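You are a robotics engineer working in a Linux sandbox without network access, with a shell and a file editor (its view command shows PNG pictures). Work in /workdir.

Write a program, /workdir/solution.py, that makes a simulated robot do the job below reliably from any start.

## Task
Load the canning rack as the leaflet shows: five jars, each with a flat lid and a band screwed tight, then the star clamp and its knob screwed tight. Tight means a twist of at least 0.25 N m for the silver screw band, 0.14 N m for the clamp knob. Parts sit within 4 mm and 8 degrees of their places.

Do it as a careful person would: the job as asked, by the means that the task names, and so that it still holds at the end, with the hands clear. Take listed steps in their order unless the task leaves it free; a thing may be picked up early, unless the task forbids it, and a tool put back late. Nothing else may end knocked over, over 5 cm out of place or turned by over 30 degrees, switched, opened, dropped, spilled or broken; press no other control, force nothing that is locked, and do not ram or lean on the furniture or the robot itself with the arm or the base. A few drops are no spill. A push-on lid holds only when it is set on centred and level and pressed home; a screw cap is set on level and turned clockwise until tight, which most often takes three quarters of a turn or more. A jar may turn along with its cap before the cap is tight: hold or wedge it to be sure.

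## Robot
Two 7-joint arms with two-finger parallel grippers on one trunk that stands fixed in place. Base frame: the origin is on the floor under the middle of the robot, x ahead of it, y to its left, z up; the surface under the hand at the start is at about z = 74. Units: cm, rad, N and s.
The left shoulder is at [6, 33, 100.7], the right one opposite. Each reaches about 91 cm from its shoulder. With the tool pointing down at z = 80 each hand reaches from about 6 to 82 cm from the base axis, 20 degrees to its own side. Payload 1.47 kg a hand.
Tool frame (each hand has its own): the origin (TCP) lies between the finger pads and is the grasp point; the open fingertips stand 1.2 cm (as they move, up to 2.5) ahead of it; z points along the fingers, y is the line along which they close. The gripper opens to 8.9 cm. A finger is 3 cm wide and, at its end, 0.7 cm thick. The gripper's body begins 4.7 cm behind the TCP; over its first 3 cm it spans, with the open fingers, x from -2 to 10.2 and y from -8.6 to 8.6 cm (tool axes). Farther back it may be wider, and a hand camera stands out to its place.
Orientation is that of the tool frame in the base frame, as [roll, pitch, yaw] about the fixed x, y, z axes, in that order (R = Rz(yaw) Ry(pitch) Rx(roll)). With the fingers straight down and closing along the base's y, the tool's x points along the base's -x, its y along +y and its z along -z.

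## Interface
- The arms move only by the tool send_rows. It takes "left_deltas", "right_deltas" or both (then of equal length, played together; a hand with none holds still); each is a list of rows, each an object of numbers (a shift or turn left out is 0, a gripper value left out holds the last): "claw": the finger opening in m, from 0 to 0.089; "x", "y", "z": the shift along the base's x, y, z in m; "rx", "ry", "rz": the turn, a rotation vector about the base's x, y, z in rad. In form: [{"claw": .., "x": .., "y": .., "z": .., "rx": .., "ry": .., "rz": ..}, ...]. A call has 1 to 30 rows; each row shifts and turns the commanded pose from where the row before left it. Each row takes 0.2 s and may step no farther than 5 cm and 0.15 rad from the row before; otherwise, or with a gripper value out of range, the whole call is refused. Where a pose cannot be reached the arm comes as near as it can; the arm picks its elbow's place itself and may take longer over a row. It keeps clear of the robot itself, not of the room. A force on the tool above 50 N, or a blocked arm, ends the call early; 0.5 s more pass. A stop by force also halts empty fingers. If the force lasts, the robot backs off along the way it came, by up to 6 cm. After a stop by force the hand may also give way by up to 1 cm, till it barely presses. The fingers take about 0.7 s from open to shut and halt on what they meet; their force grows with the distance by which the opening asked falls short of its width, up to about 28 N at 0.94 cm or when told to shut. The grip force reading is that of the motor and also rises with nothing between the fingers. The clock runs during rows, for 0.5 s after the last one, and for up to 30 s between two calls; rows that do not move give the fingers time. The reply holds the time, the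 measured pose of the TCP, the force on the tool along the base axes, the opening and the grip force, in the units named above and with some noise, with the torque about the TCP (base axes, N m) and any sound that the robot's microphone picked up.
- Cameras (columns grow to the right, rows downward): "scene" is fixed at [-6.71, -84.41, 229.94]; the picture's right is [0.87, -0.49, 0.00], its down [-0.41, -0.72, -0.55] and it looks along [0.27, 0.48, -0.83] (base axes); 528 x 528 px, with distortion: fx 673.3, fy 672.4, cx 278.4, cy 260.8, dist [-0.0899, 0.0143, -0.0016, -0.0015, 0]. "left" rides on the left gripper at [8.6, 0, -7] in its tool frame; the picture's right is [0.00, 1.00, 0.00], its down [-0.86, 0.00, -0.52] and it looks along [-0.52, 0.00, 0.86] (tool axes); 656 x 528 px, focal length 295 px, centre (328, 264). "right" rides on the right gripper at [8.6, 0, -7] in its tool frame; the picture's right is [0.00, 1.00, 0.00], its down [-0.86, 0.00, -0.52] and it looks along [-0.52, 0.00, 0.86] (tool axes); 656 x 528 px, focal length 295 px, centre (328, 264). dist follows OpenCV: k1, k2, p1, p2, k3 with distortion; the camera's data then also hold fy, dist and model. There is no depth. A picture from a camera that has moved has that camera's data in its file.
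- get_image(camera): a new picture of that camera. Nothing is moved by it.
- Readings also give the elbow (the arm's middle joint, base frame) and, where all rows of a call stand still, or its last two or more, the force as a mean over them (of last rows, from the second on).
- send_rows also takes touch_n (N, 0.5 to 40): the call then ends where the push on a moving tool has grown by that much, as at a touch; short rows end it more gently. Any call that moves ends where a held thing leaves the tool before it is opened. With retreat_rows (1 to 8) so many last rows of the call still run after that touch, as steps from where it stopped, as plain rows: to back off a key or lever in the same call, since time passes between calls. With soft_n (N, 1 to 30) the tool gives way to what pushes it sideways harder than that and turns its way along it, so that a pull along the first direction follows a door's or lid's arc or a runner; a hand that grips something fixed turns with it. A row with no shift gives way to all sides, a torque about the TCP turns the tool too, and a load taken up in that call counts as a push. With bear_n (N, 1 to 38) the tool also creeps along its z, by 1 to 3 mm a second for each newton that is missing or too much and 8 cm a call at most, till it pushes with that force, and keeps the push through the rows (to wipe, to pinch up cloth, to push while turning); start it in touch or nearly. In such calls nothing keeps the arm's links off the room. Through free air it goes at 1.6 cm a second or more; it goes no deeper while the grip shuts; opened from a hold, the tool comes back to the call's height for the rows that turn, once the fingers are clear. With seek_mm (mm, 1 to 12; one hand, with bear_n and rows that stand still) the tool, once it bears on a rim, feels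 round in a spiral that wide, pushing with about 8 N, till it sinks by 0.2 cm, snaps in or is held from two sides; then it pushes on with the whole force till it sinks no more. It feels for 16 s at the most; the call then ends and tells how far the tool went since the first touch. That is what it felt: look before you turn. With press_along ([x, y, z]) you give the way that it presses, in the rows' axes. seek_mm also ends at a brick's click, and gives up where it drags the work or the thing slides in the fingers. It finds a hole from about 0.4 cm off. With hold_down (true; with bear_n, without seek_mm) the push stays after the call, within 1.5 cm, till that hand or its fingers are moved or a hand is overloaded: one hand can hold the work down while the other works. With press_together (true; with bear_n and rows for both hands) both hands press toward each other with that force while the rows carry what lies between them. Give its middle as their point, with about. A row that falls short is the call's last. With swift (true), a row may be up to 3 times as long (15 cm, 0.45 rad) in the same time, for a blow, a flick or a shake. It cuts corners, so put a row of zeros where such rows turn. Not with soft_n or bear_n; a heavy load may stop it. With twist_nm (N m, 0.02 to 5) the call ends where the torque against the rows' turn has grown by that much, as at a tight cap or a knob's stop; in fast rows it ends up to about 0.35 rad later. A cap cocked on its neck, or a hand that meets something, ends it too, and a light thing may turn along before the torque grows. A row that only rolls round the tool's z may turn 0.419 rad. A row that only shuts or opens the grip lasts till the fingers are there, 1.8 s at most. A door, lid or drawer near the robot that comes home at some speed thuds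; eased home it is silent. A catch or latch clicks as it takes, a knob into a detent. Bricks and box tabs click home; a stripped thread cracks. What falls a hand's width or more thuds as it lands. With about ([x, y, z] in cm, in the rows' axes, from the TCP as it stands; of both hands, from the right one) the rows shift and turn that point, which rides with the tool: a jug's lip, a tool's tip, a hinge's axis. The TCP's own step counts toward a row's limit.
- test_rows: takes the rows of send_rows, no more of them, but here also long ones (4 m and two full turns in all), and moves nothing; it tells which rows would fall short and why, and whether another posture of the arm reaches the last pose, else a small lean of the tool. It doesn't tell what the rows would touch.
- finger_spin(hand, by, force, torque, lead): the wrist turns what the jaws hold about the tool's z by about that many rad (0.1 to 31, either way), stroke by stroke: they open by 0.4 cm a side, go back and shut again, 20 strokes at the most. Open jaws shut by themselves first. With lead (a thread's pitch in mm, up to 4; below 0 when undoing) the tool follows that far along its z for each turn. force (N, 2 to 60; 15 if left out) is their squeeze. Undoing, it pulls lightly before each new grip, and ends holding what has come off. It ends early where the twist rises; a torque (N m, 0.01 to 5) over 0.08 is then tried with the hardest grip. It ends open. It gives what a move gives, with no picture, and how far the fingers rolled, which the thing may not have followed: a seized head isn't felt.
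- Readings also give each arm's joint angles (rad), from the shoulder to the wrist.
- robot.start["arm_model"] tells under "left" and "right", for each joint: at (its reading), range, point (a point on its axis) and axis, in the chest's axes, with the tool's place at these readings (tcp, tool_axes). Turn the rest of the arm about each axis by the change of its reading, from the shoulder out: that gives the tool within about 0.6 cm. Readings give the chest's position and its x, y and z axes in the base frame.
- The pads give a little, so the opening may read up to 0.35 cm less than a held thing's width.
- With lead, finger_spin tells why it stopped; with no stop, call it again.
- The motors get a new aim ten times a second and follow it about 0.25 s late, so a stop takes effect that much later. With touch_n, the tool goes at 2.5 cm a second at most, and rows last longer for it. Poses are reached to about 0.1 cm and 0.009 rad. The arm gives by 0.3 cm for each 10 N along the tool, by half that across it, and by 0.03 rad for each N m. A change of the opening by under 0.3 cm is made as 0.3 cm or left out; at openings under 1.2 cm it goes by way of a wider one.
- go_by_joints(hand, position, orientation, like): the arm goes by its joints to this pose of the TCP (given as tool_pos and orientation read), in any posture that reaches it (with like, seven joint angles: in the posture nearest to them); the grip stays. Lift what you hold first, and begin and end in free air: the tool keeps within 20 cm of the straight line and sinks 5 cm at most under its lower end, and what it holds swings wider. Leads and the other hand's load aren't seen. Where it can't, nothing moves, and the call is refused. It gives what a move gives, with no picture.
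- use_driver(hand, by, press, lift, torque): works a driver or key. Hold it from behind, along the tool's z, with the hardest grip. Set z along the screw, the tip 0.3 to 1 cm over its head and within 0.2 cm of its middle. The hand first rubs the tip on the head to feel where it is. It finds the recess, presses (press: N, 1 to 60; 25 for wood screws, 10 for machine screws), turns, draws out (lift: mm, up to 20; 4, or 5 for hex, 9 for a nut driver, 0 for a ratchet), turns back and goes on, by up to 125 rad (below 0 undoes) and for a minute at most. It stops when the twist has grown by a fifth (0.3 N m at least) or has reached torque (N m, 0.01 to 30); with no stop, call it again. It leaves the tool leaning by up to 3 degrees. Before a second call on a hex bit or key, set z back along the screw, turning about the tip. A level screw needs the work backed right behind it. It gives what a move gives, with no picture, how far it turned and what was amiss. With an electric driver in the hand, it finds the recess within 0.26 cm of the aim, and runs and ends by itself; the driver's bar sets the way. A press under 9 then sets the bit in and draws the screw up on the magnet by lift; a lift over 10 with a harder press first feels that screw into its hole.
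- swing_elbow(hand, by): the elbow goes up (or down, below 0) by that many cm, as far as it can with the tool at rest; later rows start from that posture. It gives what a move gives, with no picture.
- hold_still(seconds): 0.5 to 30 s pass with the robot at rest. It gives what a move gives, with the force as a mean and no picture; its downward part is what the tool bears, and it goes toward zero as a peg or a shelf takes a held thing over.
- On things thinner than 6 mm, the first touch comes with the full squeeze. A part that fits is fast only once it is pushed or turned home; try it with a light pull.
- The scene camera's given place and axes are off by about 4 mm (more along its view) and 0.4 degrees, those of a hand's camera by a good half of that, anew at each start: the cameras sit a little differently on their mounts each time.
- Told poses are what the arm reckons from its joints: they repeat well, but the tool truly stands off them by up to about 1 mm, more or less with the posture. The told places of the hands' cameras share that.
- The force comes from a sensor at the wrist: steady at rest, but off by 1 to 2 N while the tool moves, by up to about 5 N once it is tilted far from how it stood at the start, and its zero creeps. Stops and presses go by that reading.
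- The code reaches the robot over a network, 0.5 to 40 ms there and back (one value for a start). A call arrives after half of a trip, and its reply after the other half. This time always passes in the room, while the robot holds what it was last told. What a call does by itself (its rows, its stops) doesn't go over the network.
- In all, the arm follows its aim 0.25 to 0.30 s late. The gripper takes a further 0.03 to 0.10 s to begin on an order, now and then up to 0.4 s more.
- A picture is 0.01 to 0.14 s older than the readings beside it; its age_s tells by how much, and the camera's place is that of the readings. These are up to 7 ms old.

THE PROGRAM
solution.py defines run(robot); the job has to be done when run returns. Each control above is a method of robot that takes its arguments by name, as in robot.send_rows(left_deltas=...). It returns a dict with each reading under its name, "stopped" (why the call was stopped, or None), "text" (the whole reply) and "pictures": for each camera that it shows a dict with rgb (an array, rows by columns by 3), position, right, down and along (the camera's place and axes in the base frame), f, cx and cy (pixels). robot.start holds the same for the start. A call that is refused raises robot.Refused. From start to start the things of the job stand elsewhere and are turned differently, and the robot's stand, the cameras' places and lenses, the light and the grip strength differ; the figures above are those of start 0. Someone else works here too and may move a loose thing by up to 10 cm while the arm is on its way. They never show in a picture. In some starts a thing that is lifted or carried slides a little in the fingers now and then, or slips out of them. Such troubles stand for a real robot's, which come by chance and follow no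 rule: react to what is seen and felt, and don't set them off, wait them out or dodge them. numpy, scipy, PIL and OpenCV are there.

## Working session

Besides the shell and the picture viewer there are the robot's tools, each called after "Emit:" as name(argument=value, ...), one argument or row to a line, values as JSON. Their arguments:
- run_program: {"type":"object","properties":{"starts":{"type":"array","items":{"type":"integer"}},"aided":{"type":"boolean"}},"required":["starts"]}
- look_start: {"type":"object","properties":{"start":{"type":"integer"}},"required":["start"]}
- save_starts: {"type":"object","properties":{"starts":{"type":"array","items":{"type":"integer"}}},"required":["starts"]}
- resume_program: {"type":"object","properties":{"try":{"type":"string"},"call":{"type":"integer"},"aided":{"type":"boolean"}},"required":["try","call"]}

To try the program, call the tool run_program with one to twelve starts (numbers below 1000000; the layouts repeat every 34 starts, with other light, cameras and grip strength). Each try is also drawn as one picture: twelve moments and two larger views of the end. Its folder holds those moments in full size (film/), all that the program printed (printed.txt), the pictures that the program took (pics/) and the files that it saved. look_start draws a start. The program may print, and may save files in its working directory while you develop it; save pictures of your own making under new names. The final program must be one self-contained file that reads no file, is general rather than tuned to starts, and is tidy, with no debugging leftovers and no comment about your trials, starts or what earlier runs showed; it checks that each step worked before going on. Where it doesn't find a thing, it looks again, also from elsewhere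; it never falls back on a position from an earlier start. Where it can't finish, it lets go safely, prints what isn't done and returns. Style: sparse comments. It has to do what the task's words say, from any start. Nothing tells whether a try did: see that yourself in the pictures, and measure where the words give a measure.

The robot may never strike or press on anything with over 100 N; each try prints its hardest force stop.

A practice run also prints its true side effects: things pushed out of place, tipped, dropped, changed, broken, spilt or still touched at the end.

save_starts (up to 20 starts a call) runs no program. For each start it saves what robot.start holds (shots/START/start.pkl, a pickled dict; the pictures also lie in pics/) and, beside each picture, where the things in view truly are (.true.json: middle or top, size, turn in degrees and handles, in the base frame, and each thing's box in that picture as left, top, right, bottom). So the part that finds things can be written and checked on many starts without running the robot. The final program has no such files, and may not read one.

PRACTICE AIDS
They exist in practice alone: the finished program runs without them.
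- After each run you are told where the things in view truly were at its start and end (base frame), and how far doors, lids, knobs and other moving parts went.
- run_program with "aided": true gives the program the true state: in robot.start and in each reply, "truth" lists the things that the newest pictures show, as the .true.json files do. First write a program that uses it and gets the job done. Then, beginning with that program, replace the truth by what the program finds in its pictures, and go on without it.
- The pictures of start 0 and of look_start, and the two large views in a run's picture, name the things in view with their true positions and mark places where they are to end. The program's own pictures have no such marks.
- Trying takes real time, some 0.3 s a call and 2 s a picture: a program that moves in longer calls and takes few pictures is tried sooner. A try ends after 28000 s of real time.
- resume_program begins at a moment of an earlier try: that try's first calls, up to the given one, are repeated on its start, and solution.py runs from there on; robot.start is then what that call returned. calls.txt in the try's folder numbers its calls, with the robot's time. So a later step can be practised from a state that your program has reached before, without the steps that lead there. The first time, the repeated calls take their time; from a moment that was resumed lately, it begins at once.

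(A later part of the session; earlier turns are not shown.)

```bash
cd /workdir && ls && wc -l src/*.py && cat build.sh && cat src/a_head.py src/b_view.py src/b2_find.py
```

```text
__pycache__
build.sh
dev
pics
runs
shots
solution.py
src
src_v1
src_v2
src_v3
start0
   51 src/a_head.py
  166 src/b2_find.py
  134 src/b_view.py
  155 src/c_arm.py
  307 src/d_bench.py
  407 src/e_job.py
 1220 total
#!/bin/bash
cd /workdir
if [ "$1" = final ]; then cat src/a_head.py src/b_view.py src/b2_find.py src/c_arm.py src/d_bench.py src/e_job.py | grep -v '# dev$' > solution.py
else cat src/a_head.py src/b_view.py src/b2_find.py src/c_arm.py src/d_bench.py src/e_job.py dev/log.py $@ > solution.py; fi
python -m py_compile solution.py && wc -l solution.py
"""Load a canning rack: jars, lids, bands, star clamp and knob, in the leaflet's order."""
from collections import Counter
from dataclasses import dataclass

import cv2
import numpy as np
from scipy.ndimage import gaussian_filter1d, maximum_filter1d, minimum_filter1d
from scipy.optimize import least_squares
from scipy.sparse import csr_matrix
from scipy.sparse.csgraph import dijkstra
from scipy.spatial.transform import Rotation

TABLE = 74.0
UP = np.array([0.0, 0.0, 1.0])
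FIFTH = 2 * np.pi / 5
CAMERA = np.array([8.6, 0.0, -7.0])
CAMERA_AXES = np.array([[0, -0.856, -0.517], [1, 0, 0], [0, -0.517, 0.856]])


class Trouble(Exception):
    """A step did not work out."""


def spin(vector):
    return Rotation.from_rotvec(vector).as_matrix()


def frame(yaw, lean=0.0):
    """Tool axes with the camera towards yaw and the fingers leaning that way."""
    return spin([0, 0, yaw]) @ spin([0, -lean, 0]) @ np.diag([1.0, -1.0, -1.0])


def wrap(angle, period=2 * np.pi):
    return (angle + period / 2) % period - period / 2


def heading(angle):
    return np.stack([np.cos(angle), np.sin(angle), np.zeros_like(angle)], -1)


def at(point, z):
    return np.array([point[0], point[1], z], float)


def apart(a, b):
    return float(np.hypot(a[0] - b[0], a[1] - b[1]))


def tip_length(gap):
    """How far the fingertips stand ahead of the TCP at this opening."""
    return np.sqrt(5.5 ** 2 - (gap / 2 - 0.9) ** 2) - 3.0


def ring(radius, z=0.0, centre=(0, 0, 0), count=72):
    """An outline: rows of point and outward normal."""
    out = heading(np.linspace(0, 2 * np.pi, count, endpoint=False))
    return np.hstack([np.add(centre, z * UP) + radius * out, out])


def edge(start, end, count):
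    normal = np.cross(np.subtract(end, start), UP)
    return np.hstack([np.linspace(start, end, count), np.tile(normal / np.linalg.norm(normal), (count, 1))])


def fivefold(*outlines):
    one = np.vstack(outlines).reshape(-1, 3)
    return np.vstack([(one @ spin(k * FIFTH * UP).T).reshape(-1, 6) for k in range(5)])


class View:
    """A hand camera's picture, with the hand itself masked out."""

    def __init__(self, picture, mount, gap):
        self.picture = picture
        self.rgb = cv2.GaussianBlur(picture["rgb"].astype(np.float32), (0, 0), 0.7) + 6
        self.free = np.ones(self.rgb.shape[:2], np.float32)
        self.layers = {}
        self.remount(np.zeros(6))
        tool = self.axes @ CAMERA_AXES.T
        tip = tip_length(gap)
        for side in (-1, 1):
            finger = [(x, side * (gap / 2 + y), tip - back) for x in (-1.5, 1.5)
                      for y, back in ((-0.2, 0), (0.8, 0), (1.7, 4.3), (1.9, 6.5), (-0.2, 6.5))]
            corners = self.project(self.eye + (finger - CAMERA) @ tool.T)
            cv2.fillConvexPoly(self.free, cv2.convexHull(corners.astype(np.int32)), 0)
        self.free[int(picture["cy"] + 0.68 * picture["f"]):] = 0
        self.remount(mount)

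    def remount(self, mount):
        told = np.column_stack([self.picture[k] for k in ("right", "down", "along")])
        self.eye = self.picture["position"] + told @ mount[:3]
        self.axes = told @ spin(mount[3:])

    def project(self, points):
        local = (points - self.eye) @ self.axes
        depth = np.maximum(local[..., 2:], 1e-3)
        return local[..., :2] / depth * self.picture["f"] + [self.picture["cx"], self.picture["cy"]]

    def layer(self, name):
        """A named edge feature, or a tint: a weighted sum of the colours' logarithms."""
        if name not in self.layers:
            r, _, b = np.moveaxis(self.rgb, 2, 0)
            if name == "shade":
                self.layers[name] = -np.sqrt(b)
            elif name == "blueness":
                self.layers[name] = (b - r) / np.sqrt(b + r)
            elif name == "colour":
                self.layers[name] = np.sqrt(self.rgb)
            else:
                self.layers[name] = np.log(self.rgb) @ np.float32(name)
        return self.layers[name]

    def sample(self, name, points):
        """Values of a layer at a table of points, and which of them are in sight."""
        pixels = self.project(points).astype(np.float32)
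        values, seen = (cv2.remap(image, pixels, None, cv2.INTER_LINEAR) for image in (self.layer(name), self.free))
        return values, seen > 0.99


@dataclass
class Fit:
    pos: np.ndarray
    yaw: float
    support: float
    growth: float
    edges: np.ndarray


def fit(view, layer, outline, pos, yaw=0.0, reach=0.6, swing=0.0):
    """Slide (and turn by up to swing) a level outline onto the picture's edges."""
    pos, pitch = np.array(pos, float), 0.02
    for _ in range(2):
        arms, normals = (outline.reshape(-1, 2, 3) @ spin(yaw * UP).T).swapaxes(0, 1)
        slopes = np.column_stack([normals[:, :2], np.cross(arms, normals)[:, 2]])
        span = int((1.5 * reach + swing * abs(slopes[:, 2]).max() + 0.3) / pitch)
        offsets = np.arange(-span, span + 1) * pitch
        values, seen = view.sample(layer, (pos + arms)[:, None] + offsets[:, None] * normals[:, None])
        pixel = np.linalg.norm(pos - view.eye) / view.picture["f"]
        rise = gaussian_filter1d(values, 0.7 * pixel / pitch, axis=1, order=1) * pixel / pitch
        strength = np.linalg.norm(rise, axis=2) if rise.ndim == 3 else np.maximum(-rise, 0)
        strength *= minimum_filter1d(seen, int(5 * pixel / pitch) + 1, axis=1)

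        steps = np.arange(-reach, reach + 1e-6, min(0.07, reach / 3))
        turns = np.linspace(-swing, swing, 2 * int(np.ceil(swing / 0.012)) + 1)
        tries = np.stack(np.meshgrid(steps, steps, turns), -1).reshape(-1, 3)
        rays = np.arange(len(outline))
        votes = np.sqrt(strength)[rays, np.rint(tries @ slopes.T / pitch).astype(int) + span]
        change = tries[votes.sum(1).argmax()]

        window = int(2.2 * pixel / pitch)
        near = np.rint(slopes @ change / pitch).astype(int)[:, None] + span + np.arange(-window, window + 1)
        near = np.clip(near, 1, 2 * span - 1)
        best = strength[rays[:, None], near].argmax(1)
        before, peak, after = (strength[rays, near[rays, best] + k] for k in (-1, 0, 1))
        found = offsets[near[rays, best]] + pitch * (after - before) / np.maximum(4 * peak - 2 * (before + after), 1e-6)
        good = (best > 0) & (best < 2 * window) & (peak > 0.12) & (peak >= np.maximum(before, after))
        if good.sum() < 12:
            return Fit(pos, yaw, 0.0, 0.0, np.zeros((0, 2)))
        # A common offset of all edges is allowed for, as blur and glare widen things.
        terms = np.column_stack([slopes * [1, 1, swing > 0], np.ones(len(rays))])
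        change = np.append(change, 0.0)
        for _ in range(6):
            weights = good * np.minimum(peak, 1) / (1 + ((found - terms @ change) / (0.6 * pixel)) ** 2)
            change = np.linalg.solve((terms.T * weights) @ terms + np.diag([0.01, 0.01, 0.01, 1]), (terms.T * weights) @ found)
        good &= abs(found - terms @ change) < pixel
        edges = view.project(pos + arms + found[:, None] * normals)[good]
        pos, yaw = pos + [*change[:2], 0], yaw + change[2]
        reach, swing = 0.09, min(swing, 0.012)
    return Fit(pos, yaw, good.mean(), change[3], edges)


def fit_mount(views, edges, centre, radius):
    """The camera's offset on its mount, from several views of one level circle."""
    def errors(guess):
        out = [guess[:3] / 0.25, guess[3:6] / 0.005, [guess[8] / 0.05]]
        for view, pixels in zip(views, edges):
            view.remount(guess[:6])
            lens = view.picture
            rays = np.column_stack([(pixels - [lens["cx"], lens["cy"]]) / lens["f"], np.ones(len(pixels))]) @ view.axes.T
            hits = view.eye + rays * (centre[2] - view.eye[2]) / rays[:, 2:]
            out.append((np.linalg.norm(hits[:, :2] - guess[6:8], axis=1) - radius - guess[8]) / 0.1)
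        return np.concatenate(out)

    result = least_squares(errors, [0] * 6 + [*centre[:2], 0], x_scale=[1] * 3 + [0.03] * 3 + [1] * 3)
    return result.x[:6], 0.1 * np.sqrt(np.mean(result.fun[7:] ** 2))


@dataclass(eq=False)
class Kind:
    """A part's shape, look and grip; heights count from its underside."""
    name: str
    radius: float
    height: float
    tint: object  # the layer in which it stands out
    patch: tuple  # height, inner and outer radius of the tinted patch, radius clear of it
    layer: str
    outline: np.ndarray
    rests: tuple  # heights at which it may be found
    seat: float = TABLE  # height at which it meets the rack
    width: float = 0.0
    tips: float = 0.0  # height of the fingertips in the grip
    max_lean: float = 0.45
    pitch: float = 0.0
    turns: float = 0.0  # angle from the thread's start to its stop
    wall: float = 0.0  # how much lower the outline runs on the side that faces the camera


@dataclass(eq=False)
class Part:
    kind: Kind
    pos: np.ndarray
    yaw: float = 0.0

    @property
    def disc(self):
        return (*self.pos[:2], self.kind.radius, self.pos[2] + self.kind.height)


ARM_SIDES = edge((2.2, -0.69, 0.3), (6.4, -0.69, 0.3), 10), edge((6.4, 0.69, 0.3), (2.2, 0.69, 0.3), 10)
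HOLE = ring(3.06, 2.65)
RACK = Kind("rack", 11.0, 3.1, (-1, 0, 1), (3.1, 0, 10.5, 12.0), "colour", ring(11.0, 3.1, count=150), (TABLE,))
JAR = Kind("jar", 2.9, 7.2, (1, -1, 0), (6.3, 0, 1.8, 3.2), "shade", ring(2.33, 6.45), (TABLE,), 74.7, 5.8, 3.1)
LID = Kind("lid", 2.4, 0.5, (0, 1, -1), (0.5, 0, 2.1, 2.7), "colour", ring(2.41, 0.45), (75.8, TABLE), 81.6, 4.8, -0.8, 0.3)
BAND = Kind("band", 2.8, 1.5, (0, 0, 1), (1.5, 2.05, 2.6, 3.1), "shade", ring(1.99, 1.5), (TABLE,),
            81.1, 5.5, 0.3, 0.2, 0.38, 6.4)
STAR = Kind("star", 7.0, 1.6, (-1, 0, 1), (1.0, 0.8, 1.8, 7.5), "blueness", fivefold(*ARM_SIDES), (76.2, TABLE), 82.25, 3.3, 0.55)
KNOB = Kind("knob", 1.7, 2.6, "blueness", (1.2, 0, 1.5, 2.2), "blueness", ring(1.65, 1.8), (TABLE,),
            84.75, 3.36, 0.4, 0.45, 0.15, 38.0, 1.0)
CELL = 0.25


def floor_grid(centre, half, cell=CELL):
    steps = np.arange(-half, half + cell, cell)
    return centre + np.stack(np.meshgrid(steps, steps, [0], indexing="ij"), -1)[:, :, 0]


def steepness(view, points):
    away = view.eye - points
    return away[..., 2] / np.linalg.norm(away, axis=-1)


def ring_mean(image, seen, inner, outer):
    count = int(outer / CELL)
    radii = np.hypot(*np.mgrid[-count:count + 1, -count:count + 1]) * CELL
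    kernel = ((radii >= inner) & (radii <= outer)).astype(np.float32)
    total, share = (cv2.filter2D(np.float32(a), -1, kernel / kernel.sum(), borderType=cv2.BORDER_CONSTANT)
                    for a in (image * seen, seen))
    return np.where(share > 0.5, total / np.maximum(share, 0.1), np.nan)


def contrast_plan(views, kind, grid):
    """How strongly the kind's tinted patch stands out at each place of the grid."""
    _, inner, outer, beyond = kind.patch
    total, weight = 0.0, 1e-3
    for view in views:
        image, seen = view.sample(kind.tint, grid)
        around = ring_mean(image, seen, beyond, beyond + 0.7)
        if kind is BAND:
            around = np.maximum(around, ring_mean(image, seen, 0, 1.5))
        contrast = ring_mean(image, seen, inner, outer) - around
        trust = np.isfinite(contrast) * np.maximum(steepness(view, grid) - 0.4, 0) ** 2
        total, weight = total + trust * np.fmax(contrast, 0) ** 2, weight + trust
    return np.sqrt(total / weight)


def peak(score, grid):
    return grid[np.unravel_index(score.argmax(), score.shape)]


def star_yaw(view, pos):
    angles = np.linspace(0, 2 * np.pi, 180, endpoint=False)
    values, seen = view.sample(STAR.tint, pos + np.arange(3, 6, 0.5)[:, None, None] * heading(angles))
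    return np.angle(np.sum(seen * (values > 0.5) * np.exp(5j * angles))) / 5


def measure(view, part, reach=0.6):
    """Fit the part's outline near its place."""
    kind, outline = part.kind, part.kind.outline.copy()
    outline[:, 2] -= kind.wall * (np.sum((view.eye - part.pos - outline[:, :3]) * outline[:, 3:], axis=1) > 0)
    found = fit(view, kind.layer, outline, part.pos, part.yaw, reach, 0.06 * (kind is STAR))
    if reach != 0.9: print("  measure", kind.name, found.pos.round(2), (found.pos - part.pos)[:2].round(2), "yaw %.3f sup %.2f scale %.3f" % (found.yaw, found.support, found.growth))  # dev
    return found


def recognise(view, part):
    """The place of a part on the rack, if the picture shows it there."""
    def tint(weights, radius, height):
        return np.median(view.sample(weights, part.pos + ring(radius, height)[None, :, :3])[0])

    if part.kind is KNOB:  # dark and grey where the star's blue hub was
        dark = tint((0, 0, 1), 1.15, 0.0) < np.log(np.median(view.rgb[..., 2])) + 0.5
        return part.pos if dark and tint(STAR.tint, 1.15, 0.0) < 0.4 else None
    if part.kind is LID:  # it may lie well off the jar's middle
        grid = floor_grid(part.pos + LID.height * UP, 6)
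        score = contrast_plan([view], LID, grid) * (np.linalg.norm(grid - part.pos, axis=2) < 2.4)
        part = Part(LID, at(peak(score, grid), part.pos[2]))
    found = measure(view, part)
    if part.kind in (JAR, LID):
        seen = found.support > 0.35 and tint(part.kind.tint, 1.4, part.kind.patch[0]) > 0.7
    else:
        seen = found.support > 0.7
    return found.pos if seen else None


def search(views, kind, centre, half, count, taken=()):
    """Up to count parts of a kind at the centre's height: tinted patches with the right outline."""
    grid = floor_grid(centre + kind.patch[0] * UP, half + kind.patch[3])
    score = contrast_plan(views, kind, grid)

    def clear(pos, radius):
        score[np.linalg.norm(grid[..., :2] - pos[:2], axis=2) < radius] = 0

    for disc in taken:
        clear(disc, disc[2] + 0.5)
    found = []
    for _ in range(20 + 4 * count):
        if score.max() < 0.25 or len(found) == count:
            break
        part = Part(kind, at(peak(score, grid), centre[2]))
        top = score.max()  # dev
        clear(part.pos, 1.5 if kind.radius < 5 else 5)
        rim = part.pos + kind.outline[None, :, :3]
        for view in sorted(views, key=lambda v: -v.sample("shade", rim)[1].mean() * steepness(v, part.pos))[:3]:
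            part.yaw = star_yaw(view, part.pos) if kind is STAR else 0.0
            shape = measure(view, part, 0.9)
            STAT.append((kind.name, part.pos[:2].round(1), round(top, 2), round(shape.support, 2), round(shape.growth, 2)))  # dev
            new = all(apart(shape.pos, disc) > disc[2] for disc in taken)
            if new and shape.support > (0.45 if kind is RACK else 0.8):
                found.append(Part(kind, shape.pos, shape.yaw))
                taken = [*taken, found[-1].disc]
                clear(shape.pos, 1.8 * kind.radius)
                break
    return found


STAT = []  # dev
def find_leaflet(views, rack):
    """Points along the foot of the leaflet, the large pale patch behind the rack."""
    grid = floor_grid(at(rack.pos, TABLE), 50)
    distance = np.linalg.norm(grid - rack.pos, axis=2)
    total, weight = 0.0, 1e-3
    for view in views:
        image, seen = view.sample(RACK.tint, grid)
        trust = seen * np.maximum(steepness(view, grid) - 0.5, 0) ** 2
        total, weight = total + trust * image, weight + trust
    plan = total / weight
    pale = plan > np.median(plan[distance < 10]) - 0.35
    pale &= (weight > 0.01) & (distance > 12.5) & (grid[..., 0] > rack.pos[0] + 5)
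    count, labels, stats, _ = cv2.connectedComponentsWithStats(cv2.morphologyEx(np.uint8(pale), cv2.MORPH_OPEN, np.ones((5, 5))))
    paper = np.isin(labels, [k for k in range(1, count) if stats[k, cv2.CC_STAT_AREA] * CELL ** 2 > 100])
    return np.array([grid[paper[:, k].argmax(), k] for k in range(0, len(grid), 4) if paper[:, k].any()]).reshape(-1, 3)
```

```bash
cd /workdir && cat src/c_arm.py src/d_bench.py
```

```text
JOINT_STIFFNESS = np.array([1500, 1500, 1000, 1000, 1000, 800, 800.0])
EASY_POSTURE = [-0.55, -0.6, 0.0, 2.5, 0.0, 1.1, 0.0]


def grip_pose(kind, pos, yaw, lean):
    """Tool pose that holds a part at pos; a leaning hand takes it near the fingertips' low corner."""
    axes = frame(yaw, lean)
    shift = min(0.7, 2 * lean)
    floor = pos[2] + 0.42 if kind is STAR else max(pos[2] - 0.85, TABLE + (0.0 if kind is LID else 0.1))
    tips = at(pos, max(pos[2] + kind.tips, floor + (1.5 - shift) * np.sin(lean)))
    return tips + axes @ [shift, 0, -tip_length(kind.width)], yaw, lean


def view_pose(target, height, yaw, lean, slant=0.17):
    """Tool pose at that height from which the camera looks down on the target."""
    axes = frame(yaw, lean)
    slant = max(slant, min(lean, 0.26))
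    ray, camera = axes @ [-np.sin(slant), 0, np.cos(slant)], axes @ CAMERA
    return target + ray * (height + camera[2] - target[2]) / ray[2] - camera, yaw, lean


def lifted(pose, by):
    return (pose[0] + by * UP, *pose[1:])


def level(pose, height):
    return (at(pose[0], height), *pose[1:])


def hand_points(pose, gap):
    """Points on the outside of the fingers, the gripper's body and the camera."""
    tip = tip_length(gap)
    profile = (0, 0), (0.75, 0), (1.05, 1.7), (1.3, 3.3), (2.3, 4.6), (4.15, 5.9), (4.15, 9)
    points = [(x, side * (gap / 2 + out), tip - back) for x in (-1.5, 0, 1.5) for side in (-1, 1) for out, back in profile]
    points += [(x, y, -4.7) for x in (-2, 0, 2, 4, 6, 8, 10.2) for y in (-4.7, -2.3, 0, 2.3, 4.7)]
    points += [(x, y, -8) for x in (-5.7, 11) for y in (-4, 0, 4)]
    return pose[0] + np.array(points) @ frame(*pose[1:]).T


class Arm:
    def __init__(self, robot, side, readings):
        self.robot, self.side, self.readings = robot, side, readings
        self.model = robot.start["arm_model"][side]
        self.shoulder = np.add(robot.start["chest position"], self.model["point"][0])
        self.mount = np.zeros(6)
        self.calibrated = False
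        self.held = None
        self.offset, self.twist = np.zeros(3), 0.0  # how the held part lies in the hand

    def read(self, name):
        return np.array(self.readings[f"{self.side}_{name}"], float)

    pos = property(lambda self: self.read("tool_pos"))
    force = property(lambda self: self.read("contact_force"))
    torque = property(lambda self: self.read("wrist_torque"))
    gap = property(lambda self: float(self.read("finger_gap")))
    axes = property(lambda self: Rotation.from_euler("xyz", self.read("orientation")).as_matrix())
    lean = property(lambda self: np.arcsin(self.axes[2, 0]))
    pose = property(lambda self: (self.pos, self.yaw, self.lean))
    wound = property(lambda self: abs(self.read("joint angles")[2]) > 1.2)

    @property
    def yaw(self):
        """The tool's yaw, unwrapped by the wrist's roll."""
        roll = self.read("joint angles")[6] * np.sign(self.model["axis"][6][2])
        guess = self.bearing(self.pos) + roll
        return guess + wrap(np.arctan2(self.axes[1, 0], self.axes[0, 0]) - guess)

    def bearing(self, point):
        return np.arctan2(point[1] - self.shoulder[1], point[0] - self.shoulder[0])

    def reaches(self, pose, stretch=0.0):
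        z = frame(*pose[1:])[:, 2]
        line = pose[0] - 24.7 * z - self.shoulder
        out = line - z * (line @ z)
        return 20.0 < np.linalg.norm(line - 7.6 * out / np.linalg.norm(out)) < 64.0 + stretch

    def send(self, rows, **options):
        """Play rows; returns why the arm stopped early, or None."""
        for i in range(0, len(rows), 30):
            reply = self.robot.send_rows(**{self.side + "_deltas": rows[i:i + 30]}, **options)
            self.readings.update(reply)
            if reply["stopped"]:
                return reply["stopped"]
        return None

    @staticmethod
    def row(shift=(0, 0, 0), turn=(0, 0, 0)):
        values = [*(np.array(shift) / 100), *turn]
        return dict(zip(("x", "y", "z", "rx", "ry", "rz"), map(float, values)))

    def path(self, poses, step=4.5, start=None):
        """Rows from the present pose through poses of (position, yaw, lean)."""
        rows, axes = [], frame(*start[1:]) if start else self.axes
        last = np.hstack(start or self.pose)
        for pose in poses:
            change = np.hstack(pose) - last
            count = int(max(np.linalg.norm(change[:3]) / step, np.linalg.norm(change[3:]) / 0.13)) + 1
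            for k in range(1, count + 1):
                turned = frame(*(last + change * k / count)[3:])
                rows.append(self.row(change[:3] / count, Rotation.from_matrix(turned @ axes.T).as_rotvec()))
                axes = turned
            last = last + change
        return rows

    def move(self, *poses, step=4.5):
        """Go through poses in free air."""
        stopped = self.send(self.path(poses, step) + [{}])
        if not stopped and np.linalg.norm(self.pos - poses[-1][0]) > 0.2:
            stopped = self.send(self.path(poses[-1:], step) + [{}])
        if stopped or np.linalg.norm(self.pos - poses[-1][0]) > 0.5:
            raise Trouble(f"the {self.side} arm did not arrive ({stopped})")

    def unwind(self):
        """Bring a drifted elbow back before the shoulder runs out of travel."""
        try:
            self.readings.update(self.robot.go_by_joints(
                hand=self.side, position=self.pos.tolist(), orientation=self.read("orientation").tolist(), like=EASY_POSTURE))
        except self.robot.Refused as refusal:
            print("The elbow stays as it is:", refusal)

    def feel(self, pose, touch, step=0.5):
        """Go to a pose, or as far as a touch; tells whether there was one."""
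        return bool(self.send(self.path([pose], step), touch_n=touch))

    def jaws(self, gap):
        self.send([{"claw": float(np.clip(gap, 0, 8.9)) / 100}])

    def grips(self, kind):
        return abs(self.gap - kind.width) < 0.35 and self.read("finger_force") > 5

    def look(self):
        return View(self.robot.get_image(camera=self.side)["pictures"][self.side], self.mount, self.gap)

    def compliance(self):
        """Shift of the aim (cm) per newton of force on the tool."""
        turn, shift, points, axes = np.eye(3), np.zeros(3), [], []
        joints = zip(self.model["point"], self.model["axis"], self.read("joint angles") - self.model["at"])
        for point, axis, angle in joints:
            points.append(turn @ point + shift)
            axes.append(turn @ axis)
            about = spin(axes[-1] * angle)
            turn, shift = about @ turn, about @ (shift - points[-1]) + points[-1]
        levers = np.cross(axes, turn @ self.model["tcp"] + shift - np.array(points))
        return (levers.T / JOINT_STIFFNESS) @ levers / 100 + self.axes @ np.diag([0.015, 0.015, 0.03]) @ self.axes.T

    def load(self, force, rounds=3):
        """Shift the aim until the force on the tool reads as given."""
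        for _ in range(rounds):
            missing = force - self.force
            if abs(missing).max() < 1.0:
                break
            self.send([self.row(-self.compliance() @ missing / 2)] * 2 + [{}])


CLEAR = 87.5  # height above everything on the table
MIDDLE = np.array([58.0, 12.0, TABLE])
PARKS = {"left": (35.0, 52.0, 103.0), "right": (35.0, -50.0, 103.0)}
SURVEYS = (
    {"left": ((37, 52), (63, 52), (63, 16), (37, 14)), "right": ((37, -26), (63, -26))},
    {"left": ((49, 66), (68, 36), (48, 33)), "right": ((49, -4), (66, -8), (50, -43))},
)
COUNTS = ((STAR, 1), (BAND, 5), (LID, 5), (JAR, 5), (KNOB, 1))
POST = 5  # stations 0 to 4 are the holes
LEANS = np.arange(0, 0.76, 0.05)


def cruise(lean):
    """TCP height at which the hand passes over everything."""
    return grip_pose(BAND, CLEAR * UP, 0.0, lean)[0][2]


def cheapest_way(cost, start, goal):
    """Cells of the cheapest way through a table of costs."""
    cells = np.arange(cost.size).reshape(cost.shape)
    sources = cells[1:-1, 1:-1].ravel()
    steps = [(a, b) for a in (-1, 0, 1) for b in (-1, 0, 1) if a or b]
    targets = np.concatenate([sources + a * cost.shape[1] + b for a, b in steps])
    lengths = np.repeat(np.hypot(*np.transpose(steps)), len(sources))
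    graph = csr_matrix((lengths * cost.flat[targets], (np.tile(sources, len(steps)), targets)), (cost.size, cost.size))
    _, before = dijkstra(graph, indices=start, return_predecessors=True)
    way = [goal]
    while before[way[-1]] >= 0:
        way.append(before[way[-1]])
    return way[::-1]


class Bench:
    """What stands where, and how the arms get about to see it."""

    def __init__(self, robot):
        self.robot = robot
        readings = dict(robot.start)
        self.arms = [Arm(robot, side, readings) for side in ("left", "right")]
        self.rack = None
        self.rack_known = False
        self.leaflet = None
        self.table = None
        self.stands = []
        self.loose = []
        self.seen = Counter()  # the most parts of each kind that were ever listed
        self.unseen = 0.0  # height of the tallest part that has not been found
        self.stacks = [[] for _ in range(POST + 1)]

    # Room and reach

    def station(self, index, kind=RACK):
        """Where a part of this kind meets the rack."""
        return at(self.rack.pos + 7.5 * (index != POST) * heading(self.rack.yaw + index * FIFTH), kind.seat)

    def obstacles(self, around=None):
        """Discs (x, y, radius, top) over the rack and all parts but those right at around."""
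        placed = [Part(kind, self.station(index, kind)) for index, stack in enumerate(self.stacks) for kind in stack]
        discs = [part.disc for part in self.loose + placed] + [(*self.rack.pos[:2], 0.8, 85.2)]
        return [disc for disc in discs if around is None or apart(disc, around) > 1.5] + [self.rack.disc]

    def clearance(self, points, discs):
        """Least room between the points and the discs or the leaflet."""
        discs = np.array(discs)
        beside = np.linalg.norm(points[:, None, :2] - discs[:, :2], axis=2) - discs[:, 2]
        away = points[:, None] - self.leaflet - (points[:, None, 2:] - TABLE) * [0.55, 0, 1]
        before = np.maximum(abs(away[..., 1]) - 1, -away[..., 0]) - 0.5
        return min(np.maximum(beside, points[:, 2:] - discs[:, 3]).min(), before.min(initial=np.inf))

    def yaws(self, arm, kind, pos, lean, stretch=0.0):
        """Yaws at which the arm can take or leave a part at pos, best first."""
        rated, top, discs = [], cruise(lean), self.obstacles(pos)
        for turn in np.arange(-2.0, 2.01, 0.1):
            yaw = arm.bearing(pos) + turn
            pose = grip_pose(kind, pos, yaw, lean)
            if all(arm.reaches(stop, stretch) for stop in (pose, level(pose, top), view_pose(pos, top, yaw, lean))):
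                room = self.clearance(hand_points(pose, kind.width + 1.4), discs)
                if room > 0.3 - stretch:
                    rated.append((min(room, 1.5) - 0.4 * abs(turn), yaw))
        return [yaw for _, yaw in sorted(rated, reverse=True)]

    def best_yaw(self, arm, kind, pos, lean, cost=lambda yaw: 0):
        yaws = self.yaws(arm, kind, pos, lean) or self.yaws(arm, kind, pos, lean, 0.3)
        if not yaws:
            raise Trouble(f"there is no room for the hand with the {kind.name}")
        return min(yaws, key=cost)

    def plan(self, part, goal):
        """The arm and the least lean that take the part straight to the goal."""
        for lean in LEANS[LEANS < part.kind.max_lean + 0.01]:
            for arm in self.arms:
                if self.yaws(arm, part.kind, part.pos, lean) and self.yaws(arm, part.kind, goal, lean):
                    return arm, lean
        return None

    def free_spots(self, part):
        """Places on the table where a part can be set down, roomy and near ones first."""
        discs, spots = self.obstacles(part.pos) + self.stands, []
        for x in np.arange(30.0, 86, 2):
            for y in np.arange(-44.0, 66, 2):
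                room = min(apart((x, y), disc) - disc[2] for disc in discs) - part.kind.radius
                if room > 1.5 and cv2.pointPolygonTest(self.table, (x, y), False) >= 0:
                    spots.append((min(room, 5) - 0.1 * apart((x, y), part.pos), x, y))
        return [np.array([x, y, TABLE]) for _, x, y in sorted(spots, reverse=True)]

    def route(self, arm, start, goal, radius):
        """Spots on the table from start to goal, keeping off other things and the rack's holes where it can."""
        grid = floor_grid(MIDDLE, 64, 1.0)
        discs = np.array(self.obstacles() + self.stands + [(x, y, 4.0, CLEAR) for x, y, _ in self.leaflet[::3]])
        over = np.linalg.norm(grid[:, :, None, :2] - discs[:, :2], axis=3) < discs[:, 2] + radius + 2.0
        cost = 1 + (over * (discs[:, 3] - TABLE)).max(2) ** 2 / 2.5 + 4 * np.maximum(self.table[..., 0].min() - grid[..., 0], 0)
        cost += sum(12 * (np.linalg.norm(grid - self.station(index), axis=2) < 4) for index in range(POST))
        reach = max(apart(start, arm.shoulder), apart(goal, arm.shoulder), 67)
        cost += 8 * np.maximum(np.linalg.norm((grid - arm.shoulder)[..., :2], axis=2) - reach, 0)
        cells = grid.reshape(-1, 3)
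        ends = [np.linalg.norm(cells - end, axis=1).argmin() for end in (start, goal)]
        between = gaussian_filter1d(cells[cheapest_way(cost, *ends)], 2.0, axis=0, mode="nearest")[2:-2]
        return np.vstack([at(start, TABLE), between, at(goal, TABLE)])

    def carry(self, arm, goal, yaw, lean):
        """Bring the held part over the goal no higher than needed, so that it cannot fall far."""
        kind, start = arm.held.kind, arm.pos + arm.axes @ arm.offset
        spots = self.route(arm, start, goal, kind.radius)
        slid = np.vstack([ring(share * kind.radius, -0.8, count=24)[:, :3] for share in (0.3, 0.65, 1)])
        discs, poses, rises = self.obstacles() + self.stands, [], []
        for spot, facing in zip(spots, np.linspace(arm.yaw, yaw, len(spots))):
            poses.append((spot - frame(facing, lean) @ arm.offset, facing, lean))
            hand = hand_points(poses[-1], kind.width)
            rise = self.unseen + 1.2 + max(TABLE - hand[:, 2].min(), 0)
            while rise < 14 and self.clearance(np.vstack([hand, spot + slid]) + rise * UP, discs) < 0.8:
                rise += 0.2
            rises.append(rise)
        rises[0] = max(rises[0], start[2] - TABLE)
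        poses = list(map(lifted, poses, maximum_filter1d(rises, 5)))
        arm.move(poses[0], step=1.0)
        if len(poses) > 14:
            arm.move(*poses[-13:0:-2][::-1], step=3.0)
        if arm.send(arm.path(poses[-12:]), touch_n=5):
            raise Trouble(f"the {kind.name} did not get through to its place")

    def travel(self, arm, pose):
        """Rise, cross over and come down to a pose, with the other arm out of the way."""
        for other in self.arms:
            if other is not arm:
                self.park(other)
        self.cross(arm, pose)

    @staticmethod
    def cross(arm, pose):
        top = cruise(max(arm.lean, pose[2]))
        arm.move(level(arm.pose, max(top, arm.pos[2])), level(pose, max(top, pose[0][2])), pose)

    def park(self, arm):
        home = np.array(PARKS[arm.side])
        if np.linalg.norm(arm.pos - home) > 1:
            self.cross(arm, (home, arm.bearing(home), 0.0))
        if arm.wound:
            arm.unwind()

    def look_from(self, arm, pose):
        if arm.wound:
            self.park(arm)
        self.travel(arm, pose)
        return arm.look()

    def views(self, arm, target, height, yaw, lean, slant=0.17):
        """Pictures of the target from above, from a new place each time."""
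        for facing, rise in ((yaw, 0), (arm.bearing(target) + 0.4, 4), (arm.bearing(target) - 0.4, 9)):
            for tilt in lean + LEANS[:8]:
                pose = view_pose(target, height + rise, facing, tilt, slant)
                if arm.reaches(pose):
                    yield self.look_from(arm, pose)
                    break

    # Finding things

    def stock(self):
        return sum(map(Counter, self.stacks), Counter(part.kind for part in self.loose))

    def lost(self, kind):
        return self.stock()[kind] < self.seen[kind]

    def taken(self, but=None):
        """Discs in which no further part is looked for: known things and the leaflet's drawings."""
        return [part.disc for part in self.loose + [self.rack] if part is not but] + [(x + 8, y, 8) for x, y, _ in self.leaflet]

    def survey(self):
        """Look the table over and list the rack and all parts that are not on it yet."""
        self.robot.tag = "survey"  # dev
        views = []
        for stops in SURVEYS:
            for arm in self.arms:
                views += [self.look_from(arm, (np.array([x, y, 104.0]), 0.0, 0.1 + x / 190)) for x, y in stops[arm.side]]
            if not self.rack_known:
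                self.rack = next(iter(search(views, RACK, MIDDLE, 45, 1)), self.rack)
            if self.rack is None:
                continue
            if self.leaflet is None:
                self.leaflet = find_leaflet(views, self.rack)
            self.loose, missing = [], []
            for kind, count in COUNTS:
                count -= sum(stack.count(kind) for stack in self.stacks)
                for rest in kind.rests:
                    found = search(views, kind, at(MIDDLE, rest), 58, count, self.taken()) if count else []
                    self.loose += found
                    count -= len(found)
                missing += [kind] * count
            print("  loose", [(p.kind.name, *p.pos.round(1).tolist()) for p in self.loose])  # dev
            self.seen |= self.stock()
            self.unseen = max((kind.rests[0] + kind.height - TABLE for kind in missing), default=0.0)
            if not missing:
                return
        if self.rack is None:
            raise Trouble("the rack was not found")
        print("Not in sight:", ", ".join(kind.name for kind in missing))

    def calibrate(self, arm):
        """Work out how the camera sits on the hand, from views of a band."""
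        self.robot.tag = "cal"  # dev
        bands = [part for part in self.loose if part.kind is BAND]
        for band in sorted(bands, key=lambda part: abs(apart(part.pos, arm.shoulder) - 48)):
            views, edges, top = [], [], band.pos + BAND.height * UP
            for height, turn, slant in ((90, -1.5, 0.17), (99, -1.5, 0.17), (90, -1.3, 0.6),
                                        (90, 1.3, 0.6), (99, 1.5, 0.17), (90, 1.5, 0.17)):
                pose = view_pose(top, height, arm.bearing(top) + turn, 0.0, slant)
                if arm.reaches(pose) and self.clearance(hand_points(pose, 8.9), self.obstacles()) > 1:
                    view = self.look_from(arm, pose)
                    found = measure(view, band, 0.9)
                    if found.support > 0.7:
                        views.append(view)
                        edges.append(found.edges)
            if len(views) >= 5:
                mount, error = fit_mount(views, edges, top, 1.99)
                print("mount", arm.side, mount.round(4), error)  # dev
                if error < 0.05:
                    arm.mount, arm.calibrated = mount, True
                    return
        raise Trouble(f"the {arm.side} camera could not be calibrated")

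    def rack_yaw(self, view):
        """The rack's turn, from its empty holes and the tops of what stands in the others."""
        rings = []
        for index, stack in enumerate(self.stacks[:POST]):
            outline = (stack[-1].outline if stack else HOLE)[::2].copy()
            outline[:, :3] += 7.5 * heading(index * FIFTH) + (stack[-1].seat - TABLE if stack else 0) * UP
            rings.append(outline)
        alike = all(stack == self.stacks[0] for stack in self.stacks[:POST])
        turns = (np.arange(-3, 4) if alike else np.arange(-17, 18)) * FIFTH / 7
        fits = [fit(view, "colour", np.vstack(rings), self.rack.pos, self.rack.yaw + turn, 0.1, 0.1) for turn in turns]
        best = max(fits, key=lambda found: found.support)
        print("  holes", (best.pos - self.rack.pos).round(2), "yaw %.3f sup %.2f" % (best.yaw, best.support))  # dev
        return best.yaw if best.support > 0.35 else None

    def find_rack(self, arm, lean=0.0):
        """Measure the rack from above, following it if it has been moved."""
        self.robot.tag = "rack"  # dev
        for _ in range(3):
            target = self.rack.pos + RACK.height * UP
            for view in self.views(arm, target, 94.0, arm.bearing(target), lean, 0.26):
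                rim = measure(view, self.rack, 1.0)
                if rim.support > 0.4:
                    self.rack_known &= apart(rim.pos, self.rack.pos) < 0.2
                    self.rack.pos = rim.pos
                    yaw = self.rack.yaw if self.rack_known else self.rack_yaw(view)
                    if yaw is not None:
                        self.rack.yaw, self.rack_known = yaw, True
                        return
                    continue
                found = search([view], RACK, self.rack.pos, 13, 1)
                if found:
                    self.rack.pos, self.rack_known = found[0].pos, False
                    break
            else:
                break
        raise Trouble("the rack could not be measured")

    def inspect(self, arm, part, yaw, lean):
        """Measure a loose part from above, following it if it has been moved."""
        kind = part.kind
        self.robot.tag = "inspect " + kind.name  # dev
        target = part.pos + kind.height * UP
        for view in self.views(arm, target, cruise(lean), yaw, lean, 0.3 if kind is STAR else 0.17):
            rests = {*kind.rests, part.pos[2]}
            rays = [(rest - part.pos[2]) / (view.eye[2] - target[2]) * (view.eye - target) for rest in rests]
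            fits = [measure(view, Part(kind, part.pos + ray, part.yaw), 1.0) for ray in rays]
            found = max(fits, key=lambda f: f.support - abs(f.growth))
            if found.support > 0.75:
                part.pos, part.yaw = found.pos, found.yaw
                return
            for rest in kind.rests:
                for moved in search([view], kind, at(part.pos, rest), 13, 1, self.taken(part)):
                    part.pos, part.yaw = moved.pos, moved.yaw
                    raise Trouble(f"the {kind.name} has been moved")
        self.loose.remove(part)
        raise Trouble(f"the {kind.name} is gone from its place")

    def behold(self, arm, kind, pos, facing, lean):
        """Where a part is seen that should lie on the rack at pos; None if it is not there."""
        self.robot.tag = "confirm " + kind.name  # dev
        height = cruise(lean) + (4 if kind in (STAR, KNOB) else 0.5)
        for view in self.views(arm, pos + kind.height * UP, height, facing, lean, 0.3 if kind is STAR else 0.17):
            found = recognise(view, Part(kind, pos, self.rack.yaw))
            if found is not None:
                return found
        return None
```

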